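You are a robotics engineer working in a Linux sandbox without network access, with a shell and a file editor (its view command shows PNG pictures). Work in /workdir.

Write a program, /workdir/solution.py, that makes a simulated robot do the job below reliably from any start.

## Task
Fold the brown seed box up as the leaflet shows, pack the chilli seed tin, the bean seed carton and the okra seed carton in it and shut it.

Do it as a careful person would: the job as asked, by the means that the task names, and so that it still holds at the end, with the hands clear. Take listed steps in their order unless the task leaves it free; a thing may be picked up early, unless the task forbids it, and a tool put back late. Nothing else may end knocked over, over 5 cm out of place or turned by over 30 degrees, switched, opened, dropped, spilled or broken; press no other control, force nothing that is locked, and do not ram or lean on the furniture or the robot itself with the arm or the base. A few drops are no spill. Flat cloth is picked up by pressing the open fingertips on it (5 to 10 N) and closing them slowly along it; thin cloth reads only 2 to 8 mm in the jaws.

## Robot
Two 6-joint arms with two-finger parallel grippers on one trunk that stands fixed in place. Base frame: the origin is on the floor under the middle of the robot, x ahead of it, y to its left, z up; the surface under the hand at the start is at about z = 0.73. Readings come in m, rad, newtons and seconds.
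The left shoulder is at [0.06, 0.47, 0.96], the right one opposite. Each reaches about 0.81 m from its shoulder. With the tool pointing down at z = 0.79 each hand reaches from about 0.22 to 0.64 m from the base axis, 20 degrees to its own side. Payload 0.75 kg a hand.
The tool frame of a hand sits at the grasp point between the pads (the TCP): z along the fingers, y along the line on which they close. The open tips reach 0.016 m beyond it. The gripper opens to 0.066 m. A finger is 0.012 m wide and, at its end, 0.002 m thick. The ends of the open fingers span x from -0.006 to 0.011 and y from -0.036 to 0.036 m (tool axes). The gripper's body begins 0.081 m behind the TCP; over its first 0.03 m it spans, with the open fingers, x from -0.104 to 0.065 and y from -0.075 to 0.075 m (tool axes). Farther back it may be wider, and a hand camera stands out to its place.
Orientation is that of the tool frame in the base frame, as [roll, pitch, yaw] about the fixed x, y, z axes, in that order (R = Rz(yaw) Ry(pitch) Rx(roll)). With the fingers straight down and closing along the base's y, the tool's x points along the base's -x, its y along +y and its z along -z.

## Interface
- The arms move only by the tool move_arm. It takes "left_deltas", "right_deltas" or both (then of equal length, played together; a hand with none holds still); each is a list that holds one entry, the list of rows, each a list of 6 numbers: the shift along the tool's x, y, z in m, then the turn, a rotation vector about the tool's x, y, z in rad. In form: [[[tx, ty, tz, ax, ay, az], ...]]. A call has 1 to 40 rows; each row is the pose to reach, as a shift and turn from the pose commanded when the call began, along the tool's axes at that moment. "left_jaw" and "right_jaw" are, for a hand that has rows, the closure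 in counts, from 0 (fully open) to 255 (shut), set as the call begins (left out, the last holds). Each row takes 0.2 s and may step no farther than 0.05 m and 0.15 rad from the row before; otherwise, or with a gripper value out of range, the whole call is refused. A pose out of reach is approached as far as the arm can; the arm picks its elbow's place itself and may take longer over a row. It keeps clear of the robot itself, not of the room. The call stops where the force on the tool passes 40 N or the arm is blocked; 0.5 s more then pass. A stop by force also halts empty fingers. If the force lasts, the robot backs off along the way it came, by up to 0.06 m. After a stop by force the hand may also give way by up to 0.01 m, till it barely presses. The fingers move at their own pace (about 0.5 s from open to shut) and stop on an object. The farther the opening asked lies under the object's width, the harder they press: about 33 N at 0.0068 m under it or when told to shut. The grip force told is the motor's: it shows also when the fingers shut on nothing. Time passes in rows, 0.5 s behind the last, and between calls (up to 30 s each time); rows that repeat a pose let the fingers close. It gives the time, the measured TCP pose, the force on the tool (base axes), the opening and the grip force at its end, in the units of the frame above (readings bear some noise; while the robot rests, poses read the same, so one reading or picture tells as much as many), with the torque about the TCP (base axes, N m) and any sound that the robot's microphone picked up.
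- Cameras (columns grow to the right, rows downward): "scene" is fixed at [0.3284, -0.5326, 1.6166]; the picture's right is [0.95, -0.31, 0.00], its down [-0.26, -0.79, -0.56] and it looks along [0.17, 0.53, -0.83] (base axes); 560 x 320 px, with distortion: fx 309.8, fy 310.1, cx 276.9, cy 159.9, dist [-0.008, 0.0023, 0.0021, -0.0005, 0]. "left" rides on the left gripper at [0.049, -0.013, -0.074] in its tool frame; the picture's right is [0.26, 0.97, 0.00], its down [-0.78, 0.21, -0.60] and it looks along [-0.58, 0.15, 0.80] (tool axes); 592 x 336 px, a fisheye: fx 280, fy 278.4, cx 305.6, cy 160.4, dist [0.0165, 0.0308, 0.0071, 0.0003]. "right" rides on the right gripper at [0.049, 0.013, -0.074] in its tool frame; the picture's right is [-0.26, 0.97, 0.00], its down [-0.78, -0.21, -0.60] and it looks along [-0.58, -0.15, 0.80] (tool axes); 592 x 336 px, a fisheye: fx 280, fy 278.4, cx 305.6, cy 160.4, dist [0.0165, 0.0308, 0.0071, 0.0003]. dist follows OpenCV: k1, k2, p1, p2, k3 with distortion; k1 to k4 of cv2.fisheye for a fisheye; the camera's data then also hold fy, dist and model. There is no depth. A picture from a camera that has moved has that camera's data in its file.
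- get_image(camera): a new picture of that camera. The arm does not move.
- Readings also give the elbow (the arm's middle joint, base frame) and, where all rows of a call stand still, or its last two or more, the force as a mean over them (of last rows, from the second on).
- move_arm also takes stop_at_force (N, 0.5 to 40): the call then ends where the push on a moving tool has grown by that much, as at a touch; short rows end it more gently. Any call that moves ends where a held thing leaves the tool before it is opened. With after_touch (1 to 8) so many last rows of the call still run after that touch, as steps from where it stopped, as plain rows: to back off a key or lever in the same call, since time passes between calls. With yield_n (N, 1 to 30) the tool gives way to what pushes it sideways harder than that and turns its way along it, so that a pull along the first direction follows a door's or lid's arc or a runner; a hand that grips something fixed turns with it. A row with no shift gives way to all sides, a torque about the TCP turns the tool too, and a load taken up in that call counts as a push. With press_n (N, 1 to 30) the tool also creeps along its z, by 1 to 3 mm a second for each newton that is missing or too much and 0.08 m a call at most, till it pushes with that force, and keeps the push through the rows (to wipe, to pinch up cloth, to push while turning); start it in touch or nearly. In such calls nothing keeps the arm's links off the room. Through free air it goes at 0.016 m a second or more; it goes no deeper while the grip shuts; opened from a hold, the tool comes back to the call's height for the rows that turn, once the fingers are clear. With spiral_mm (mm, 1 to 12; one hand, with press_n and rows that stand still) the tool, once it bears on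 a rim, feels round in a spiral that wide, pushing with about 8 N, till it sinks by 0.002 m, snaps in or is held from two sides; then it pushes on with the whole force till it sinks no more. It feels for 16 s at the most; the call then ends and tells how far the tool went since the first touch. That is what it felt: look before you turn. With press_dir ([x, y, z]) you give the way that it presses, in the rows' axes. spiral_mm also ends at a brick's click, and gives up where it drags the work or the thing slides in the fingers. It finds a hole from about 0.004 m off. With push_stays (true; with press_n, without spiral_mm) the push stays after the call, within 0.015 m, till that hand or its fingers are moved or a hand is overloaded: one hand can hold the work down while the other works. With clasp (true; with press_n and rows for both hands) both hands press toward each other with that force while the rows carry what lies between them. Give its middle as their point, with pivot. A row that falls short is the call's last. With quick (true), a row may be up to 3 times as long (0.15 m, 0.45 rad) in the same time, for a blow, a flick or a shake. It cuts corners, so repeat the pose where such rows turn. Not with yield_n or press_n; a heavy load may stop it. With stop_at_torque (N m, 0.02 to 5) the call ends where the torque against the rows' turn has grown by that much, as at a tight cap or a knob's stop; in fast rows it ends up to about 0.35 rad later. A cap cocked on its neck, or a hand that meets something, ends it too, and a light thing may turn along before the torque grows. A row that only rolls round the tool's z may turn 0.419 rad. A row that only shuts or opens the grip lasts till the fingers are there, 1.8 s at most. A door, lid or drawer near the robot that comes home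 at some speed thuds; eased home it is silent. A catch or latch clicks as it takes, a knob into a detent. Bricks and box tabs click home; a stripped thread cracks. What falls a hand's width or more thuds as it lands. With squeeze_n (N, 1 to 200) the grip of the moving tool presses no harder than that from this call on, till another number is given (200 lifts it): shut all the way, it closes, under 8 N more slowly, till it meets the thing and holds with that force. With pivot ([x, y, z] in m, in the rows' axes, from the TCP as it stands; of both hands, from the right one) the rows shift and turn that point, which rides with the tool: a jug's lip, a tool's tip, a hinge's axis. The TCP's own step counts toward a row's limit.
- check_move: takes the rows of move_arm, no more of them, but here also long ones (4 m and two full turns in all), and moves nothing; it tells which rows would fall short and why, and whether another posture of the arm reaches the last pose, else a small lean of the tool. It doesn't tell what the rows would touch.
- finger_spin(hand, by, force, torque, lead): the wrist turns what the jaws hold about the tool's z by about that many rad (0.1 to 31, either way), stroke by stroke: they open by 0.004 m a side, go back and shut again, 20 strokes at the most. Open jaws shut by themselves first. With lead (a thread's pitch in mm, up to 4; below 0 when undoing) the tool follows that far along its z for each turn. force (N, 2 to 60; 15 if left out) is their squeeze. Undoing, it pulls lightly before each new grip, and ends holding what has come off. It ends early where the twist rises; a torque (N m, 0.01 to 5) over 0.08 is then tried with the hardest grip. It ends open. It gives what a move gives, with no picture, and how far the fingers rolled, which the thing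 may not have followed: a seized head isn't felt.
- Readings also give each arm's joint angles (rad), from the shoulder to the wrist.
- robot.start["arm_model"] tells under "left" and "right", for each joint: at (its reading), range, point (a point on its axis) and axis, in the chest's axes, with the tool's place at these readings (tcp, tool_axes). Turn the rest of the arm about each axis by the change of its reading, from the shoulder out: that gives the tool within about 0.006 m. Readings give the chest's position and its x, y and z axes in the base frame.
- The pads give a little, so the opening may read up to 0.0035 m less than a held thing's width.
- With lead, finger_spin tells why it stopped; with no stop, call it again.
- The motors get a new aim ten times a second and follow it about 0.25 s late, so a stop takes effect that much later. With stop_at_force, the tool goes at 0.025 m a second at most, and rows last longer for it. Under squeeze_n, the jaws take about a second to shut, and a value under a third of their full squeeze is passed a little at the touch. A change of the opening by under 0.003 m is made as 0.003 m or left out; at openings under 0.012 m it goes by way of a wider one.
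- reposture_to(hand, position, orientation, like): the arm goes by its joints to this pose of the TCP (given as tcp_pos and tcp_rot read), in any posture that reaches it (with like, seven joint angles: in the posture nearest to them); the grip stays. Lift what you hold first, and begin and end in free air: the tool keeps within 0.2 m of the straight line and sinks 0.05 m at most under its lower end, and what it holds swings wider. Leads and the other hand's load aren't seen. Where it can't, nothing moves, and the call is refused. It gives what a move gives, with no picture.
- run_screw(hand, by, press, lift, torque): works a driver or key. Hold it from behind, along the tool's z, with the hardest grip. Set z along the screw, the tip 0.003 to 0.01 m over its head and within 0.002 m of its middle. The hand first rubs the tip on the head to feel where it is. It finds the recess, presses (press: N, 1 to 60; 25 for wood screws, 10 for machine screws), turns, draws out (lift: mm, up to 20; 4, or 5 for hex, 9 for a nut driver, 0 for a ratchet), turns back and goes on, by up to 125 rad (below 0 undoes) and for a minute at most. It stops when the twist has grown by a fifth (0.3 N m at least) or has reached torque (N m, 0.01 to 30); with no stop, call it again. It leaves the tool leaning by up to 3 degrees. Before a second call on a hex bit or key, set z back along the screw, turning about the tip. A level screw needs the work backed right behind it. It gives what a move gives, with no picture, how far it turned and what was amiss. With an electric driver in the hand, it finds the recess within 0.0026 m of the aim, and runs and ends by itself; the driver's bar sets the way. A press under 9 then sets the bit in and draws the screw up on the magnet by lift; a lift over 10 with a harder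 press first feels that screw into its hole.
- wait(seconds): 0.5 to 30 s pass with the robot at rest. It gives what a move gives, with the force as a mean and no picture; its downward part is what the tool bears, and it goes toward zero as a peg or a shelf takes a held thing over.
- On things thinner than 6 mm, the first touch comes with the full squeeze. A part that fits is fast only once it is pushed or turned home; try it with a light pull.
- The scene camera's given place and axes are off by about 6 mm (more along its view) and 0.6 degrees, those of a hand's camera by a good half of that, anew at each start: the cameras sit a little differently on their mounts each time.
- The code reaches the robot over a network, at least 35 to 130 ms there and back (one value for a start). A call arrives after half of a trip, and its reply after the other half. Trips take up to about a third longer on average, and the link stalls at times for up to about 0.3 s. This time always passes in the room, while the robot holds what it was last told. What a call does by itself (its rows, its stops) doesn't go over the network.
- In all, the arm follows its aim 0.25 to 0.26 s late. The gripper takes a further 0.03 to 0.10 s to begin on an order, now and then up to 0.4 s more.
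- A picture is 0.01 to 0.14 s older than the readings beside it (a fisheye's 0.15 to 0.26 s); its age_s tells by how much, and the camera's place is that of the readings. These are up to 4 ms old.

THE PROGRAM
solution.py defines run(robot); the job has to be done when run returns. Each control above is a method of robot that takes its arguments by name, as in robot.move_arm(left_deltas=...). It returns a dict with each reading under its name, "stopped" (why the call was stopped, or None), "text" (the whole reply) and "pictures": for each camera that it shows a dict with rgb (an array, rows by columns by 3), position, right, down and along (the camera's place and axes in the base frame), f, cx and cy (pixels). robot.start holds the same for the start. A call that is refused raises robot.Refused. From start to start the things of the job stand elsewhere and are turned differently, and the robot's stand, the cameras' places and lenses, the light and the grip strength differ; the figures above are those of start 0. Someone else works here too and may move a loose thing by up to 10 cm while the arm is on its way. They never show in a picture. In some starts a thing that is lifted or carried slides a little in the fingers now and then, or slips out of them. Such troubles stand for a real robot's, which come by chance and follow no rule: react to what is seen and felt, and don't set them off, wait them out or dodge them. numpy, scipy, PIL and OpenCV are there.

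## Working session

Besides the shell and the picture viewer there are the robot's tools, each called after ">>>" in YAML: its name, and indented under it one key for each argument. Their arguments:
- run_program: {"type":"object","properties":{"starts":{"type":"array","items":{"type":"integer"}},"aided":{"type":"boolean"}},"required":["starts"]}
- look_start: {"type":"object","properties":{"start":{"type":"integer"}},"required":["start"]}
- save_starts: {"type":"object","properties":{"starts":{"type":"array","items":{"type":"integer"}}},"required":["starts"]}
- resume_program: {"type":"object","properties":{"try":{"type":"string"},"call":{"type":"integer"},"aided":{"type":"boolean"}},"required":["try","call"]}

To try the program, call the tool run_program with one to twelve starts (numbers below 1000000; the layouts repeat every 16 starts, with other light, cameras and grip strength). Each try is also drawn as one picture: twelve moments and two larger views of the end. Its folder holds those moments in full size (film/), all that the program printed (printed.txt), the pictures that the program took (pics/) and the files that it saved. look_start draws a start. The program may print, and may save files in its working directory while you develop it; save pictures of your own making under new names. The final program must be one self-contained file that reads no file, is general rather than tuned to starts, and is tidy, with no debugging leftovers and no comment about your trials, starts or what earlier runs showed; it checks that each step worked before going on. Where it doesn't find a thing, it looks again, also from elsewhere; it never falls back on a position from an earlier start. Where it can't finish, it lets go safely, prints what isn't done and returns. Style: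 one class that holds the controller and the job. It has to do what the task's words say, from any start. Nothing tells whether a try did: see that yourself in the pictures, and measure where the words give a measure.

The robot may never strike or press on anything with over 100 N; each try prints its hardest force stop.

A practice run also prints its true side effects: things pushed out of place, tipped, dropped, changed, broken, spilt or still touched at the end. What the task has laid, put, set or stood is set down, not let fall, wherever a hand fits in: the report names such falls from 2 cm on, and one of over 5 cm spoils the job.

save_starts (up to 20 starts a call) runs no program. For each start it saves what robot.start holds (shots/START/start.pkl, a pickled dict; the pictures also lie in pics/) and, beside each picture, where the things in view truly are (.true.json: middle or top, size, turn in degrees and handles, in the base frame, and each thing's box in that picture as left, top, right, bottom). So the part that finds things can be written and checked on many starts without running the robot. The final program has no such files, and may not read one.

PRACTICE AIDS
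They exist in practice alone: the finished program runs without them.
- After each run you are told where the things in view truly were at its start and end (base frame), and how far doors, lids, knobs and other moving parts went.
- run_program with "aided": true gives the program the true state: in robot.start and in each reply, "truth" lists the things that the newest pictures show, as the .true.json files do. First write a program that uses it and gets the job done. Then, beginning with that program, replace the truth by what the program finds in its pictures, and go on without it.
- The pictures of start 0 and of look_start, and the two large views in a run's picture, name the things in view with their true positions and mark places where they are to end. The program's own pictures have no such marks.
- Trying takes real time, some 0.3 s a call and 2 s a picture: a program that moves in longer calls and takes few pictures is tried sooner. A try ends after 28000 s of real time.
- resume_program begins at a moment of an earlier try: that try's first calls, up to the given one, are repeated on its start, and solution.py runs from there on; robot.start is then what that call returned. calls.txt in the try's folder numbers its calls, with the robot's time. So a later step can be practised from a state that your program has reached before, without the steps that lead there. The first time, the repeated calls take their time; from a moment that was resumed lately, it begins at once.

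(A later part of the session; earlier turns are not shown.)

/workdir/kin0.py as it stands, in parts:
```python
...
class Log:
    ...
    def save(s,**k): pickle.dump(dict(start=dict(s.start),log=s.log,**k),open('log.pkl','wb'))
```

View /tmp/m096_in.png

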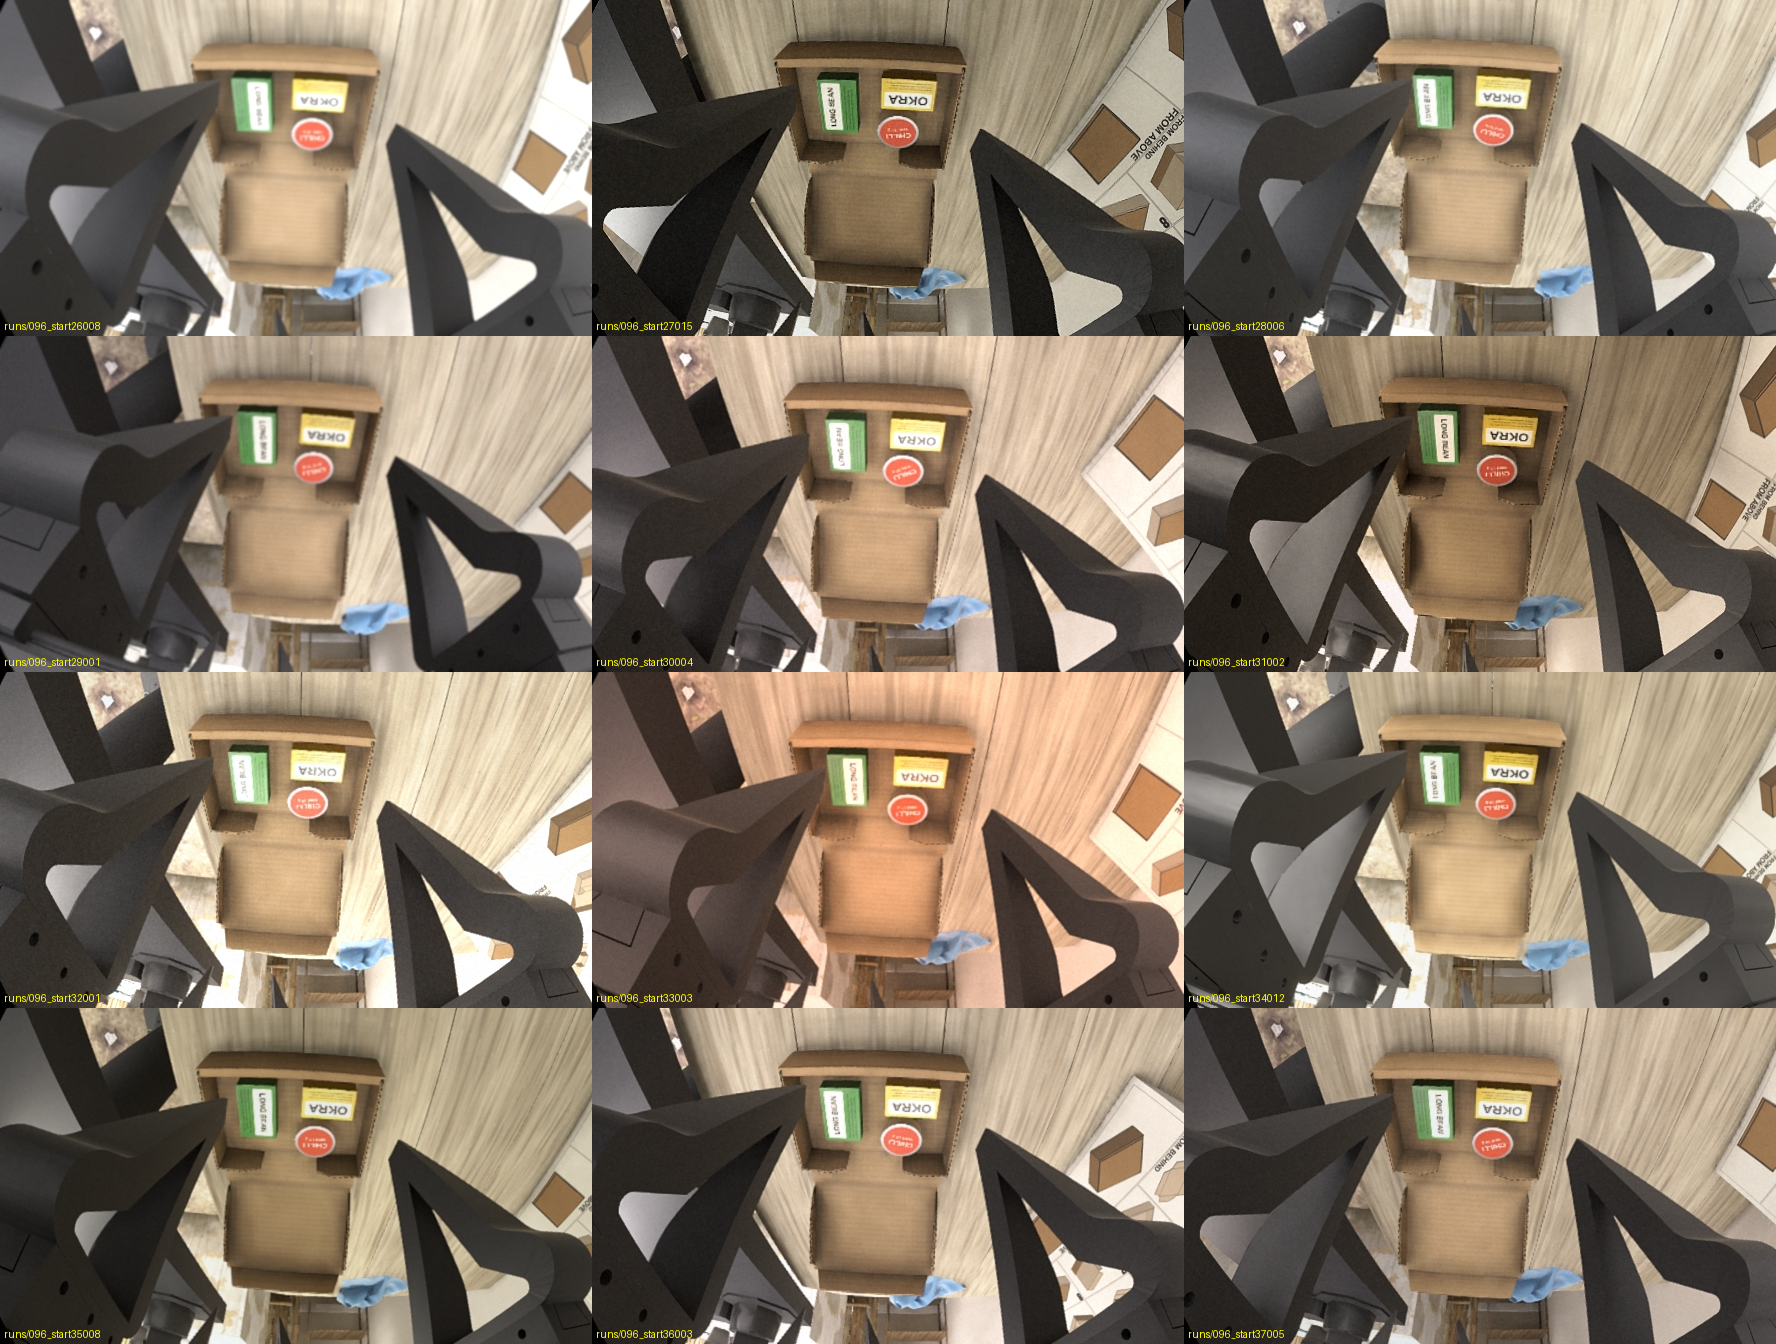

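View /tmp/m096_end.png

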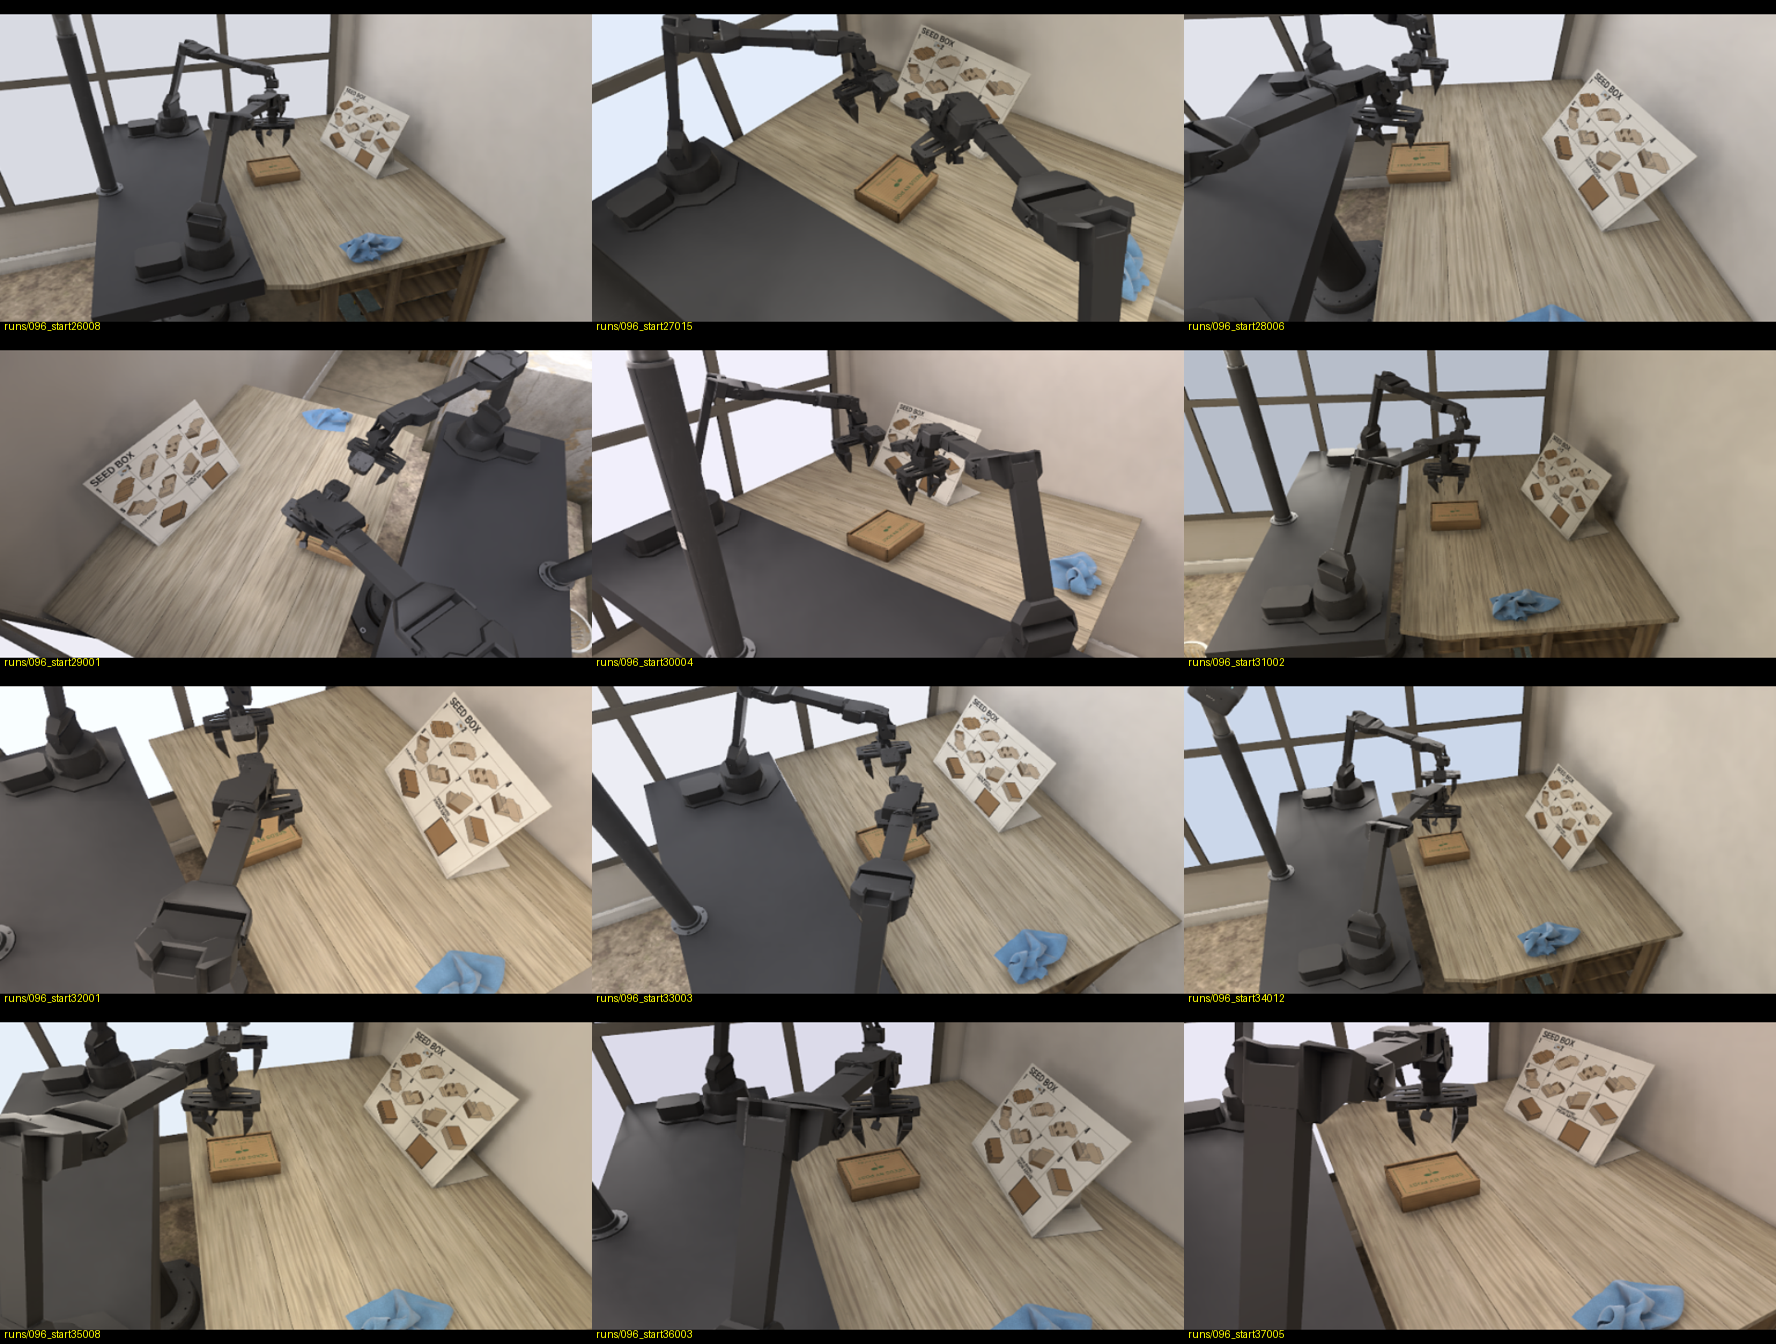

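>>> run_program:
  starts: [40002,41013,42014,43023]

```text
start 40002: the program ran to its end; ended at 1004 s after 403 calls; force stops 0; side effects: none; picture: runs/097_start40002/film.png
truly, at the start (base frame, m): brown seed box middle [0.3, 0.098, 0.731], turned -50.0 degrees; chilli seed tin middle [0.334, 0.417, 0.74], turned -92.0 degrees; brown seed box inside top [0.301, 0.099, 0.733], turned -50.0 degrees; bean seed carton middle [0.289, -0.208, 0.74], turned -99.0 degrees; okra seed carton middle [0.383, -0.216, 0.74], turned -76.0 degrees; brown seed box lid flap middle [0.507, 0.275, 0.731], turned to -0.0 degrees (shut 90.0, open 0.0); brown seed box left lid wing middle [0.376, 0.301, 0.731], turned to 0.0 degrees (shut 90.0, open 0.0); brown seed box lid middle [0.441, 0.219, 0.731], turned to -0.0 degrees (shut 90.0, open 0.0); brown seed box back wall middle [0.373, 0.16, 0.731], turned to -0.0 degrees (shut 90.0, open 0.0); brown seed box left back ear middle [0.297, 0.248, 0.731], turned to 0.0 degrees (shut 90.0, open 0.0); brown seed box right lid wing middle [0.512, 0.141, 0.731], turned to 0.0 degrees (shut 90.0, open 0.0); brown seed box right back ear middle [0.447, 0.072, 0.731], turned to 0.0 degrees (shut 90.0, open 0.0); brown seed box right front ear middle [0.3, -0.053, 0.731], turned to -0.0 degrees (shut 90.0, open 0.0); brown seed box left side middle [0.225, 0.186, 0.731], turned to 0.0 degrees (shut 90.0, open 0.0); brown seed box wall top middle [0.206, 0.019, 0.731], turned to -0.0 degrees (shut 90.0, open 0.0); brown seed box inner wall middle [0.185, 0.001, 0.731], turned to -0.0 degrees (shut 90.0, open 0.0)
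truly, at the end (base frame, m): brown seed box inside top [0.384, 0.087, 0.733], turned 179.0 degrees; brown seed box wall top middle [0.385, 0.157, 0.78], turned to 80.9 degrees (shut 90.0, open 0.0); brown seed box back wall middle [0.383, 0.016, 0.756], turned to 87.5 degrees (shut 90.0, open 0.0); brown seed box front wall middle [0.385, 0.16, 0.756], turned to 89.5 degrees (shut 90.0, open 0.0); brown seed box inner wall middle [0.385, 0.153, 0.757], turned to 98.2 degrees (shut 90.0, open 0.0); brown seed box lid flap middle [0.385, 0.149, 0.757], turned to 85.8 degrees (shut 90.0, open 0.0); brown seed box lid middle [0.384, 0.082, 0.778], turned to 93.9 degrees (shut 90.0, open 0.0); brown seed box left side middle [0.476, 0.087, 0.756], turned to 89.9 degrees (shut 90.0, open 0.0); brown seed box right side middle [0.293, 0.09, 0.756], turned to 89.6 degrees (shut 90.0, open 0.0); box leaflet middle [0.781, 0.211, 0.867], turned -94.0 degrees; blue cloth middle [0.489, -0.389, 0.747], its own corners [[0.475, -0.384, 0.731], [0.542, -0.405, 0.731], [0.606, -0.356, 0.731], [0.414, -0.334, 0.731]], 28% lying open
truly, parts that move: brown seed box lid flap turns from 90 (shut) to 0 (open) degrees: -0 at the start, -0 to 117.9 on the way, 85.8 at the end; brown seed box left lid wing turns from 90 (shut) to 0 (open) degrees: 0 at the start, 0 to 164.1 on the way, 94.7 at the end; brown seed box lid turns from 90 (shut) to 0 (open) degrees: -0 at the start, -0 to 93.9 on the way, 93.9 at the end; brown seed box back wall turns from 90 (shut) to 0 (open) degrees: -0 at the start, -4.2 to 90.5 on the way, 87.5 at the end; brown seed box left back ear turns from 90 (shut) to 0 (open) degrees: 0 at the start, -38.8 to 147.5 on the way, 89.4 at the end; brown seed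 box right lid wing turns from 90 (shut) to 0 (open) degrees: 0 at the start, 0 to 166 on the way, 95.4 at the end; brown seed box right back ear turns from 90 (shut) to 0 (open) degrees: 0 at the start, -28.7 to 145.7 on the way, 89.4 at the end; brown seed box right front ear turns from 90 (shut) to 0 (open) degrees: -0 at the start, -28.2 to 148.3 on the way, 89.6 at the end
The box is folded, packed and shut.

start 41013: the program ran to its end; ended at 1034 s after 412 calls; force stops 0; side effects: none; picture: runs/097_start41013/film.png
truly, at the start (base frame, m): brown seed box middle [0.354, 0.048, 0.731], turned 151.0 degrees; chilli seed tin middle [0.388, 0.344, 0.74], turned -98.0 degrees; brown seed box inside top [0.354, 0.047, 0.733], turned 151.0 degrees; bean seed carton middle [0.339, -0.321, 0.74], turned -114.0 degrees; okra seed carton middle [0.423, -0.289, 0.74], turned -116.0 degrees; brown seed box front wall middle [0.4, 0.133, 0.731], turned to -0.0 degrees (shut 90.0, open 0.0); brown seed box right side middle [0.253, 0.104, 0.731], turned to 0.0 degrees (shut 90.0, open 0.0); brown seed box wall top middle [0.413, 0.157, 0.731], turned to -0.0 degrees (shut 90.0, open 0.0); brown seed box right front ear middle [0.299, 0.189, 0.731], turned to -0.0 degrees (shut 90.0, open 0.0); brown seed box inner wall middle [0.426, 0.18, 0.731], turned to 0.0 degrees (shut 90.0, open 0.0); brown seed box back wall middle [0.309, -0.036, 0.731], turned to -0.0 degrees (shut 90.0, open 0.0); brown seed box left side middle [0.456, -0.007, 0.731], turned to 0.0 degrees (shut 90.0, open 0.0); brown seed box right back ear middle [0.207, 0.02, 0.731], turned to 0.0 degrees (shut 90.0, open 0.0); brown seed box left front ear middle [0.502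, 0.079, 0.731], turned to -0.0 degrees (shut 90.0, open 0.0); brown seed box left back ear middle [0.41, -0.09, 0.731], turned to 0.0 degrees (shut 90.0, open 0.0); brown seed box left lid wing middle [0.356, -0.168, 0.731], turned to 0.0 degrees (shut 90.0, open 0.0)
truly, at the end (base frame, m): brown seed box wall top middle [0.397, 0.149, 0.78], turned to 80.8 degrees (shut 90.0, open 0.0); brown seed box back wall middle [0.393, 0.008, 0.756], turned to 87.5 degrees (shut 90.0, open 0.0); brown seed box front wall middle [0.397, 0.152, 0.756], turned to 89.5 degrees (shut 90.0, open 0.0); brown seed box inner wall middle [0.397, 0.145, 0.757], turned to 98.3 degrees (shut 90.0, open 0.0); brown seed box lid flap middle [0.397, 0.14, 0.756], turned to 85.5 degrees (shut 90.0, open 0.0); brown seed box lid middle [0.395, 0.073, 0.777], turned to 94.3 degrees (shut 90.0, open 0.0); brown seed box left side middle [0.487, 0.078, 0.756], turned to 89.9 degrees (shut 90.0, open 0.0); brown seed box right side middle [0.304, 0.083, 0.756], turned to 89.8 degrees (shut 90.0, open 0.0)
truly, parts that move: brown seed box front wall turns from 90 (shut) to 0 (open) degrees: -0 at the start, -0 to 90.2 on the way, 89.5 at the end; brown seed box right side turns from 90 (shut) to 0 (open) degrees: 0 at the start, 0 to 148.5 on the way, 89.8 at the end; brown seed box wall top turns from 90 (shut) to 0 (open) degrees: -0 at the start, -0 to 97.1 on the way, 80.8 at the end; brown seed box right front ear turns from 90 (shut) to 0 (open) degrees: -0 at the start, -29 to 148.1 on the way, 89.6 at the end; brown seed box inner wall turns from 90 (shut) to 0 (open) degrees: 0 at the start, 0 to 110.5 on the way, 98.3 at the end; brown seed box back wall turns from 90 (shut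) to 0 (open) degrees: -0 at the start, -2.7 to 90.5 on the way, 87.5 at the end; brown seed box left side turns from 90 (shut) to 0 (open) degrees: 0 at the start, 0 to 149.3 on the way, 89.9 at the end; brown seed box right back ear turns from 90 (shut) to 0 (open) degrees: 0 at the start, -29.5 to 147.3 on the way, 89.4 at the end
The box is folded, packed and shut.

start 42014: the program ran to its end; ended at 1114 s after 452 calls; force stops 2, the hardest at 40 N; side effects: none; picture: runs/097_start42014/film.png
truly, at the start (base frame, m): brown seed box middle [0.358, -0.017, 0.731], turned -88.0 degrees; chilli seed tin middle [0.395, 0.308, 0.74], turned -80.0 degrees; brown seed box inside top [0.359, -0.017, 0.733], turned -88.0 degrees; bean seed carton middle [0.352, -0.334, 0.74], turned -68.0 degrees; okra seed carton middle [0.45, -0.311, 0.74], turned -93.0 degrees; brown seed box left front ear middle [0.257, 0.096, 0.731], turned to -0.0 degrees (shut 90.0, open 0.0); brown seed box left side middle [0.354, 0.099, 0.731], turned to 0.0 degrees (shut 90.0, open 0.0); brown seed box front wall middle [0.262, -0.02, 0.731], turned to -0.0 degrees (shut 90.0, open 0.0); brown seed box right side middle [0.361, -0.133, 0.731], turned to 0.0 degrees (shut 90.0, open 0.0); brown seed box wall top middle [0.234, -0.021, 0.731], turned to -0.0 degrees (shut 90.0, open 0.0); brown seed box inner wall middle [0.208, -0.021, 0.731], turned to -0.0 degrees (shut 90.0, open 0.0); brown seed box right front ear middle [0.264, -0.135, 0.731], turned to -0.0 degrees (shut 90.0, open 0.0); brown seed box right back ear middle [0.456, -0.13, 0.731], turned to 0.0 degrees (shut 90.0, open 0.0); brown seed box left back ear middle [0.449, 0.101, 0.731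], turned to 0.0 degrees (shut 90.0, open 0.0); brown seed box back wall middle [0.453, -0.014, 0.731], turned to -0.0 degrees (shut 90.0, open 0.0); brown seed box right lid wing middle [0.55, -0.117, 0.731], turned to 0.0 degrees (shut 90.0, open 0.0)
truly, at the end (base frame, m): brown seed box inside top [0.389, 0.079, 0.733], turned 179.0 degrees; brown seed box wall top middle [0.39, 0.149, 0.78], turned to 81.3 degrees (shut 90.0, open 0.0); brown seed box back wall middle [0.387, 0.008, 0.756], turned to 87.4 degrees (shut 90.0, open 0.0); brown seed box front wall middle [0.39, 0.153, 0.756], turned to 89.5 degrees (shut 90.0, open 0.0); brown seed box lid middle [0.389, 0.074, 0.779], turned to 93.3 degrees (shut 90.0, open 0.0); brown seed box lid flap middle [0.39, 0.141, 0.758], turned to 86.4 degrees (shut 90.0, open 0.0); brown seed box inner wall middle [0.39, 0.146, 0.757], turned to 97.7 degrees (shut 90.0, open 0.0); brown seed box left side middle [0.48, 0.079, 0.756], turned to 89.9 degrees (shut 90.0, open 0.0); brown seed box right side middle [0.297, 0.083, 0.756], turned to 89.6 degrees (shut 90.0, open 0.0)
truly, parts that move: brown seed box left front ear turns from 90 (shut) to 0 (open) degrees: -0 at the start, -44.7 to 148.5 on the way, 89.6 at the end; brown seed box left side turns from 90 (shut) to 0 (open) degrees: 0 at the start, 0 to 152.4 on the way, 89.9 at the end; brown seed box front wall turns from 90 (shut) to 0 (open) degrees: -0 at the start, -0 to 90.3 on the way, 89.5 at the end; brown seed box right side turns from 90 (shut) to 0 (open) degrees: 0 at the start, 0 to 148.1 on the way, 89.6 at the end; brown seed box wall top turns from 90 (shut) to 0 (open) degrees: -0 at the start, -0 to 93.4 on the way, 81.3 at the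 end; brown seed box inner wall turns from 90 (shut) to 0 (open) degrees: -0 at the start, -0 to 110.2 on the way, 97.7 at the end; brown seed box right front ear turns from 90 (shut) to 0 (open) degrees: -0 at the start, -27.8 to 147.9 on the way, 89.6 at the end; brown seed box right back ear turns from 90 (shut) to 0 (open) degrees: 0 at the start, -27.8 to 142.2 on the way, 89.4 at the end
Letting go, as a move was cut short: stopped in row 8 (right hand): the force on the tool passed its limit at 40 N (the readings are from after the stop); the commanded pose is now the measured one.
Letting go, as a move was cut short: stopped in row 6 (right hand): the force on the tool passed its limit at 40 N (the readings are from after the stop); the commanded pose is now the measured one.
The box is folded, packed and shut.

start 43023: the program ran to its end; ended at 1024 s after 404 calls; force stops 0; side effects: none; picture: runs/097_start43023/film.png
truly, at the start (base frame, m): brown seed box middle [0.367, 0.106, 0.731], turned -169.0 degrees; chilli seed tin middle [0.388, 0.342, 0.74], turned -67.0 degrees; brown seed box inside top [0.367, 0.104, 0.733], turned -169.0 degrees; bean seed carton middle [0.343, -0.266, 0.74], turned -81.0 degrees; okra seed carton middle [0.435, -0.269, 0.74], turned -96.0 degrees; brown seed box front wall middle [0.348, 0.2, 0.731], turned to -0.0 degrees (shut 90.0, open 0.0); brown seed box wall top middle [0.343, 0.227, 0.731], turned to -0.0 degrees (shut 90.0, open 0.0); brown seed box right lid wing middle [0.301, -0.1, 0.731], turned to 0.0 degrees (shut 90.0, open 0.0); brown seed box inner wall middle [0.338, 0.253, 0.731], turned to 0.0 degrees (shut 90.0, open 0.0); brown seed box lid middle [0.403, -0.077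, 0.731], turned to -0.0 degrees (shut 90.0, open 0.0); brown seed box left front ear middle [0.461, 0.224, 0.731], turned to -0.0 degrees (shut 90.0, open 0.0); brown seed box lid flap middle [0.42, -0.161, 0.731], turned to -0.0 degrees (shut 90.0, open 0.0); brown seed box left side middle [0.481, 0.129, 0.731], turned to 0.0 degrees (shut 90.0, open 0.0); brown seed box right back ear middle [0.272, -0.01, 0.731], turned to 0.0 degrees (shut 90.0, open 0.0); brown seed box right front ear middle [0.235, 0.179, 0.731], turned to -0.0 degrees (shut 90.0, open 0.0); brown seed box back wall middle [0.386, 0.012, 0.731], turned to -0.0 degrees (shut 90.0, open 0.0)
truly, at the end (base frame, m): brown seed box wall top middle [0.392, 0.152, 0.78], turned to 82.7 degrees (shut 90.0, open 0.0); brown seed box back wall middle [0.391, 0.011, 0.756], turned to 87.5 degrees (shut 90.0, open 0.0); brown seed box front wall middle [0.392, 0.156, 0.756], turned to 89.4 degrees (shut 90.0, open 0.0); brown seed box inner wall middle [0.392, 0.149, 0.757], turned to 96.6 degrees (shut 90.0, open 0.0); brown seed box lid flap middle [0.392, 0.144, 0.755], turned to 84.8 degrees (shut 90.0, open 0.0); brown seed box lid middle [0.391, 0.077, 0.777], turned to 94.7 degrees (shut 90.0, open 0.0); brown seed box left side middle [0.483, 0.083, 0.756], turned to 89.9 degrees (shut 90.0, open 0.0); brown seed box right side middle [0.3, 0.085, 0.756], turned to 89.6 degrees (shut 90.0, open 0.0); box leaflet middle [0.819, 0.091, 0.867], turned -80.0 degrees
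truly, parts that move: brown seed box front wall turns from 90 (shut) to 0 (open) degrees: -0 at the start, -0 to 90 on the way, 89.4 at the end; brown seed box wall top turns from 90 (shut) to 0 (open) degrees: -0 at the start, -0 to 97.7 on the way, 82.7 at the end; brown seed box right lid wing turns from 90 (shut) to 0 (open) degrees: 0 at the start, 0 to 172 on the way, 99.2 at the end; brown seed box inner wall turns from 90 (shut) to 0 (open) degrees: 0 at the start, 0 to 109.2 on the way, 96.6 at the end; brown seed box lid turns from 90 (shut) to 0 (open) degrees: -0 at the start, -0 to 94.7 on the way, 94.7 at the end; brown seed box left front ear turns from 90 (shut) to 0 (open) degrees: -0 at the start, -27.8 to 147.6 on the way, 89.6 at the end; brown seed box lid flap turns from 90 (shut) to 0 (open) degrees: -0 at the start, -0 to 115.6 on the way, 84.8 at the end; brown seed box left side turns from 90 (shut) to 0 (open) degrees: 0 at the start, 0 to 148.1 on the way, 89.9 at the end
The box is folded, packed and shut.
```

```bash
cd /workdir && cat > /tmp/mont2.py <<'E'
import glob
from PIL import Image, ImageDraw
ds=sorted(glob.glob('runs/097_*'))
M=Image.new('RGB',(3*592,4*336))
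for i,d in enumerate(ds):
    L=sorted(glob.glob(d+'/pics/*_left.png'))
    for j,p in enumerate((L[-2],L[-1],sorted(glob.glob(d+'/film/*.png'))[-1])):
        im=Image.open(p).convert('RGB').resize((592,336))
        ImageDraw.Draw(im).text((4,320),p,fill=(255,255,0))
        M.paste(im,(j*592,i*336))
M.save('/tmp/m097.png')
E
python3 /tmp/mont2.py; grep -n -i -B2 -A1 "stop" runs/097_start42014/calls.txt | cut -c1-220 | head -40; cmp solution.py runs/097_start42014/solution.py && echo same
```

```text
same
```

View /tmp/m097.png

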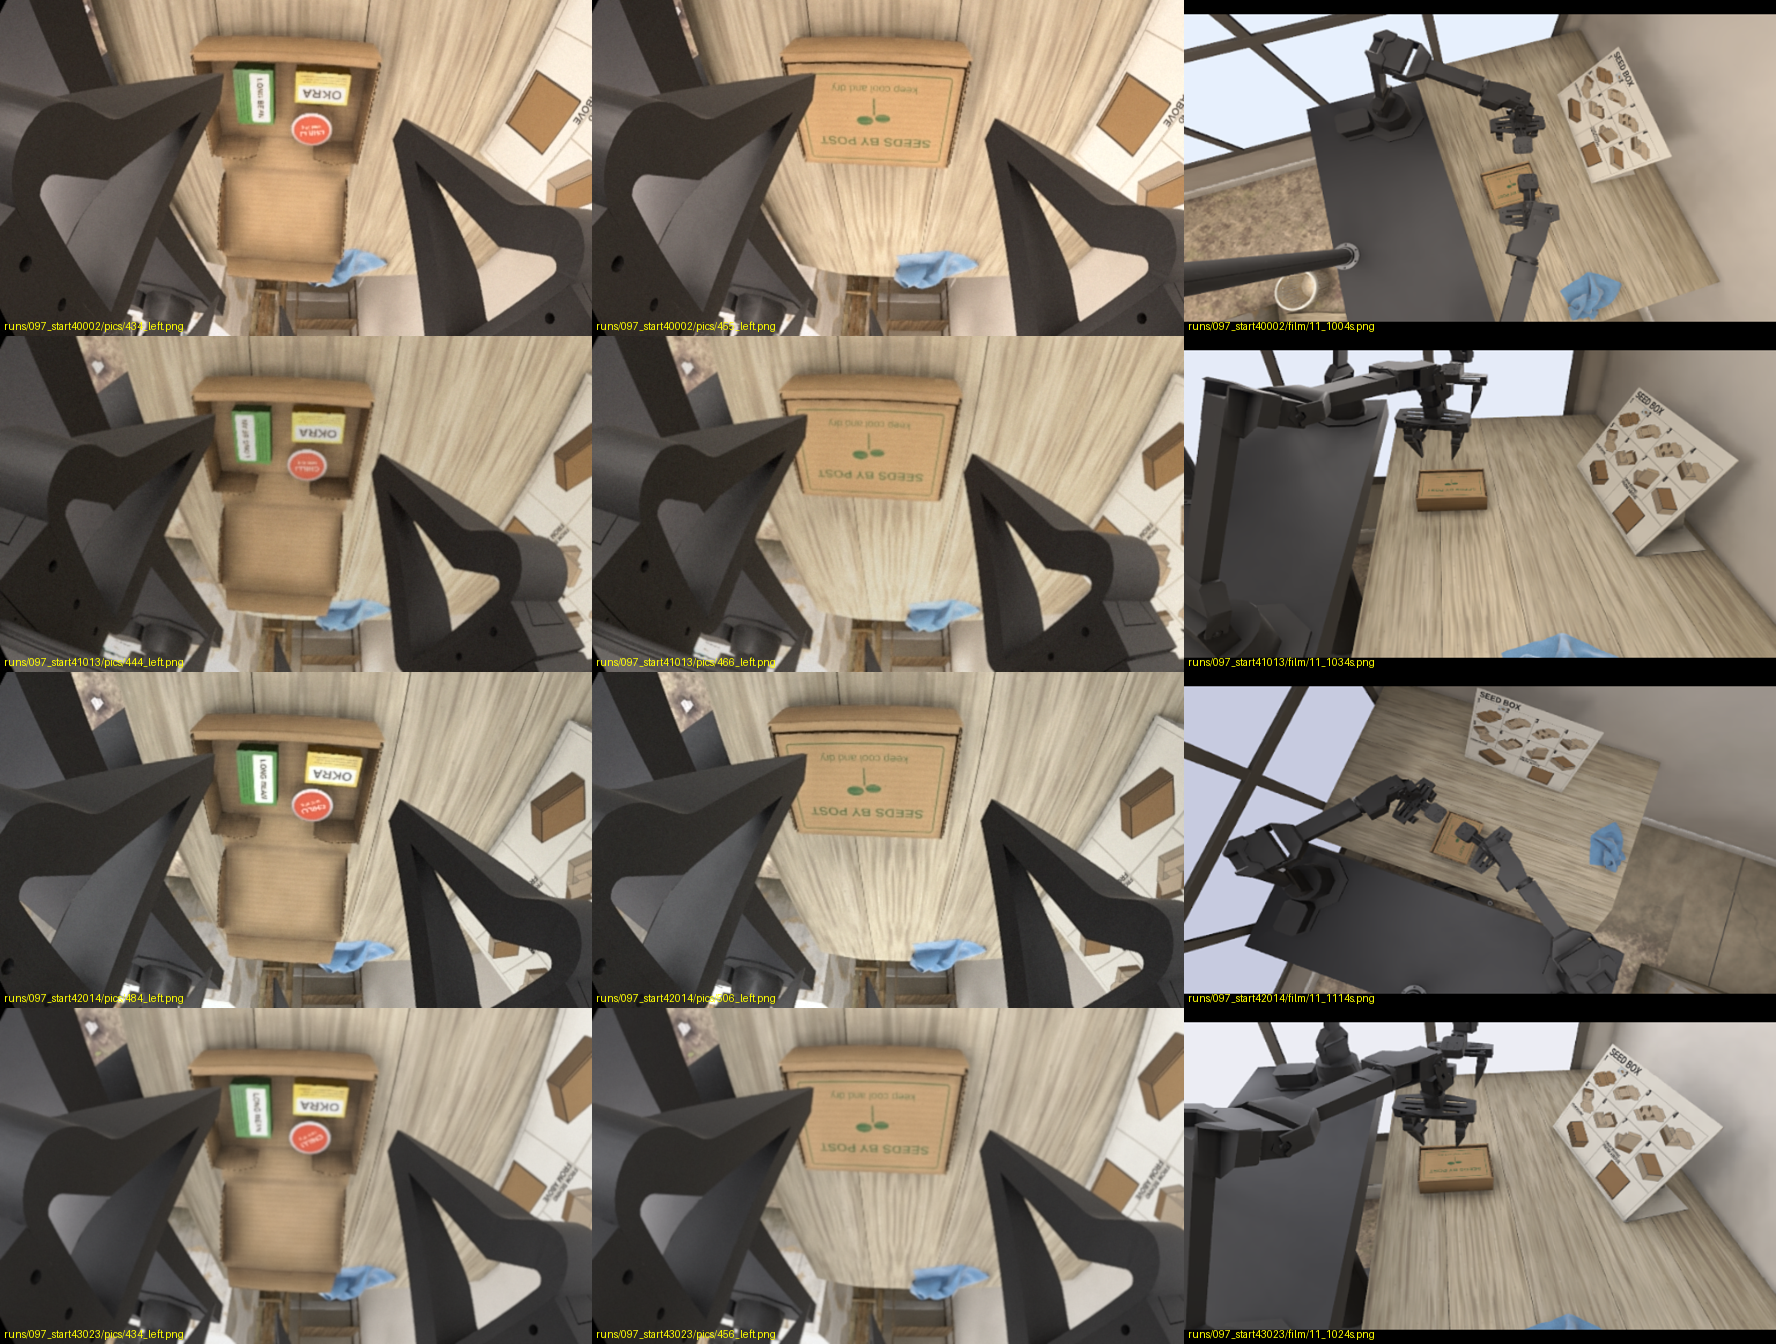

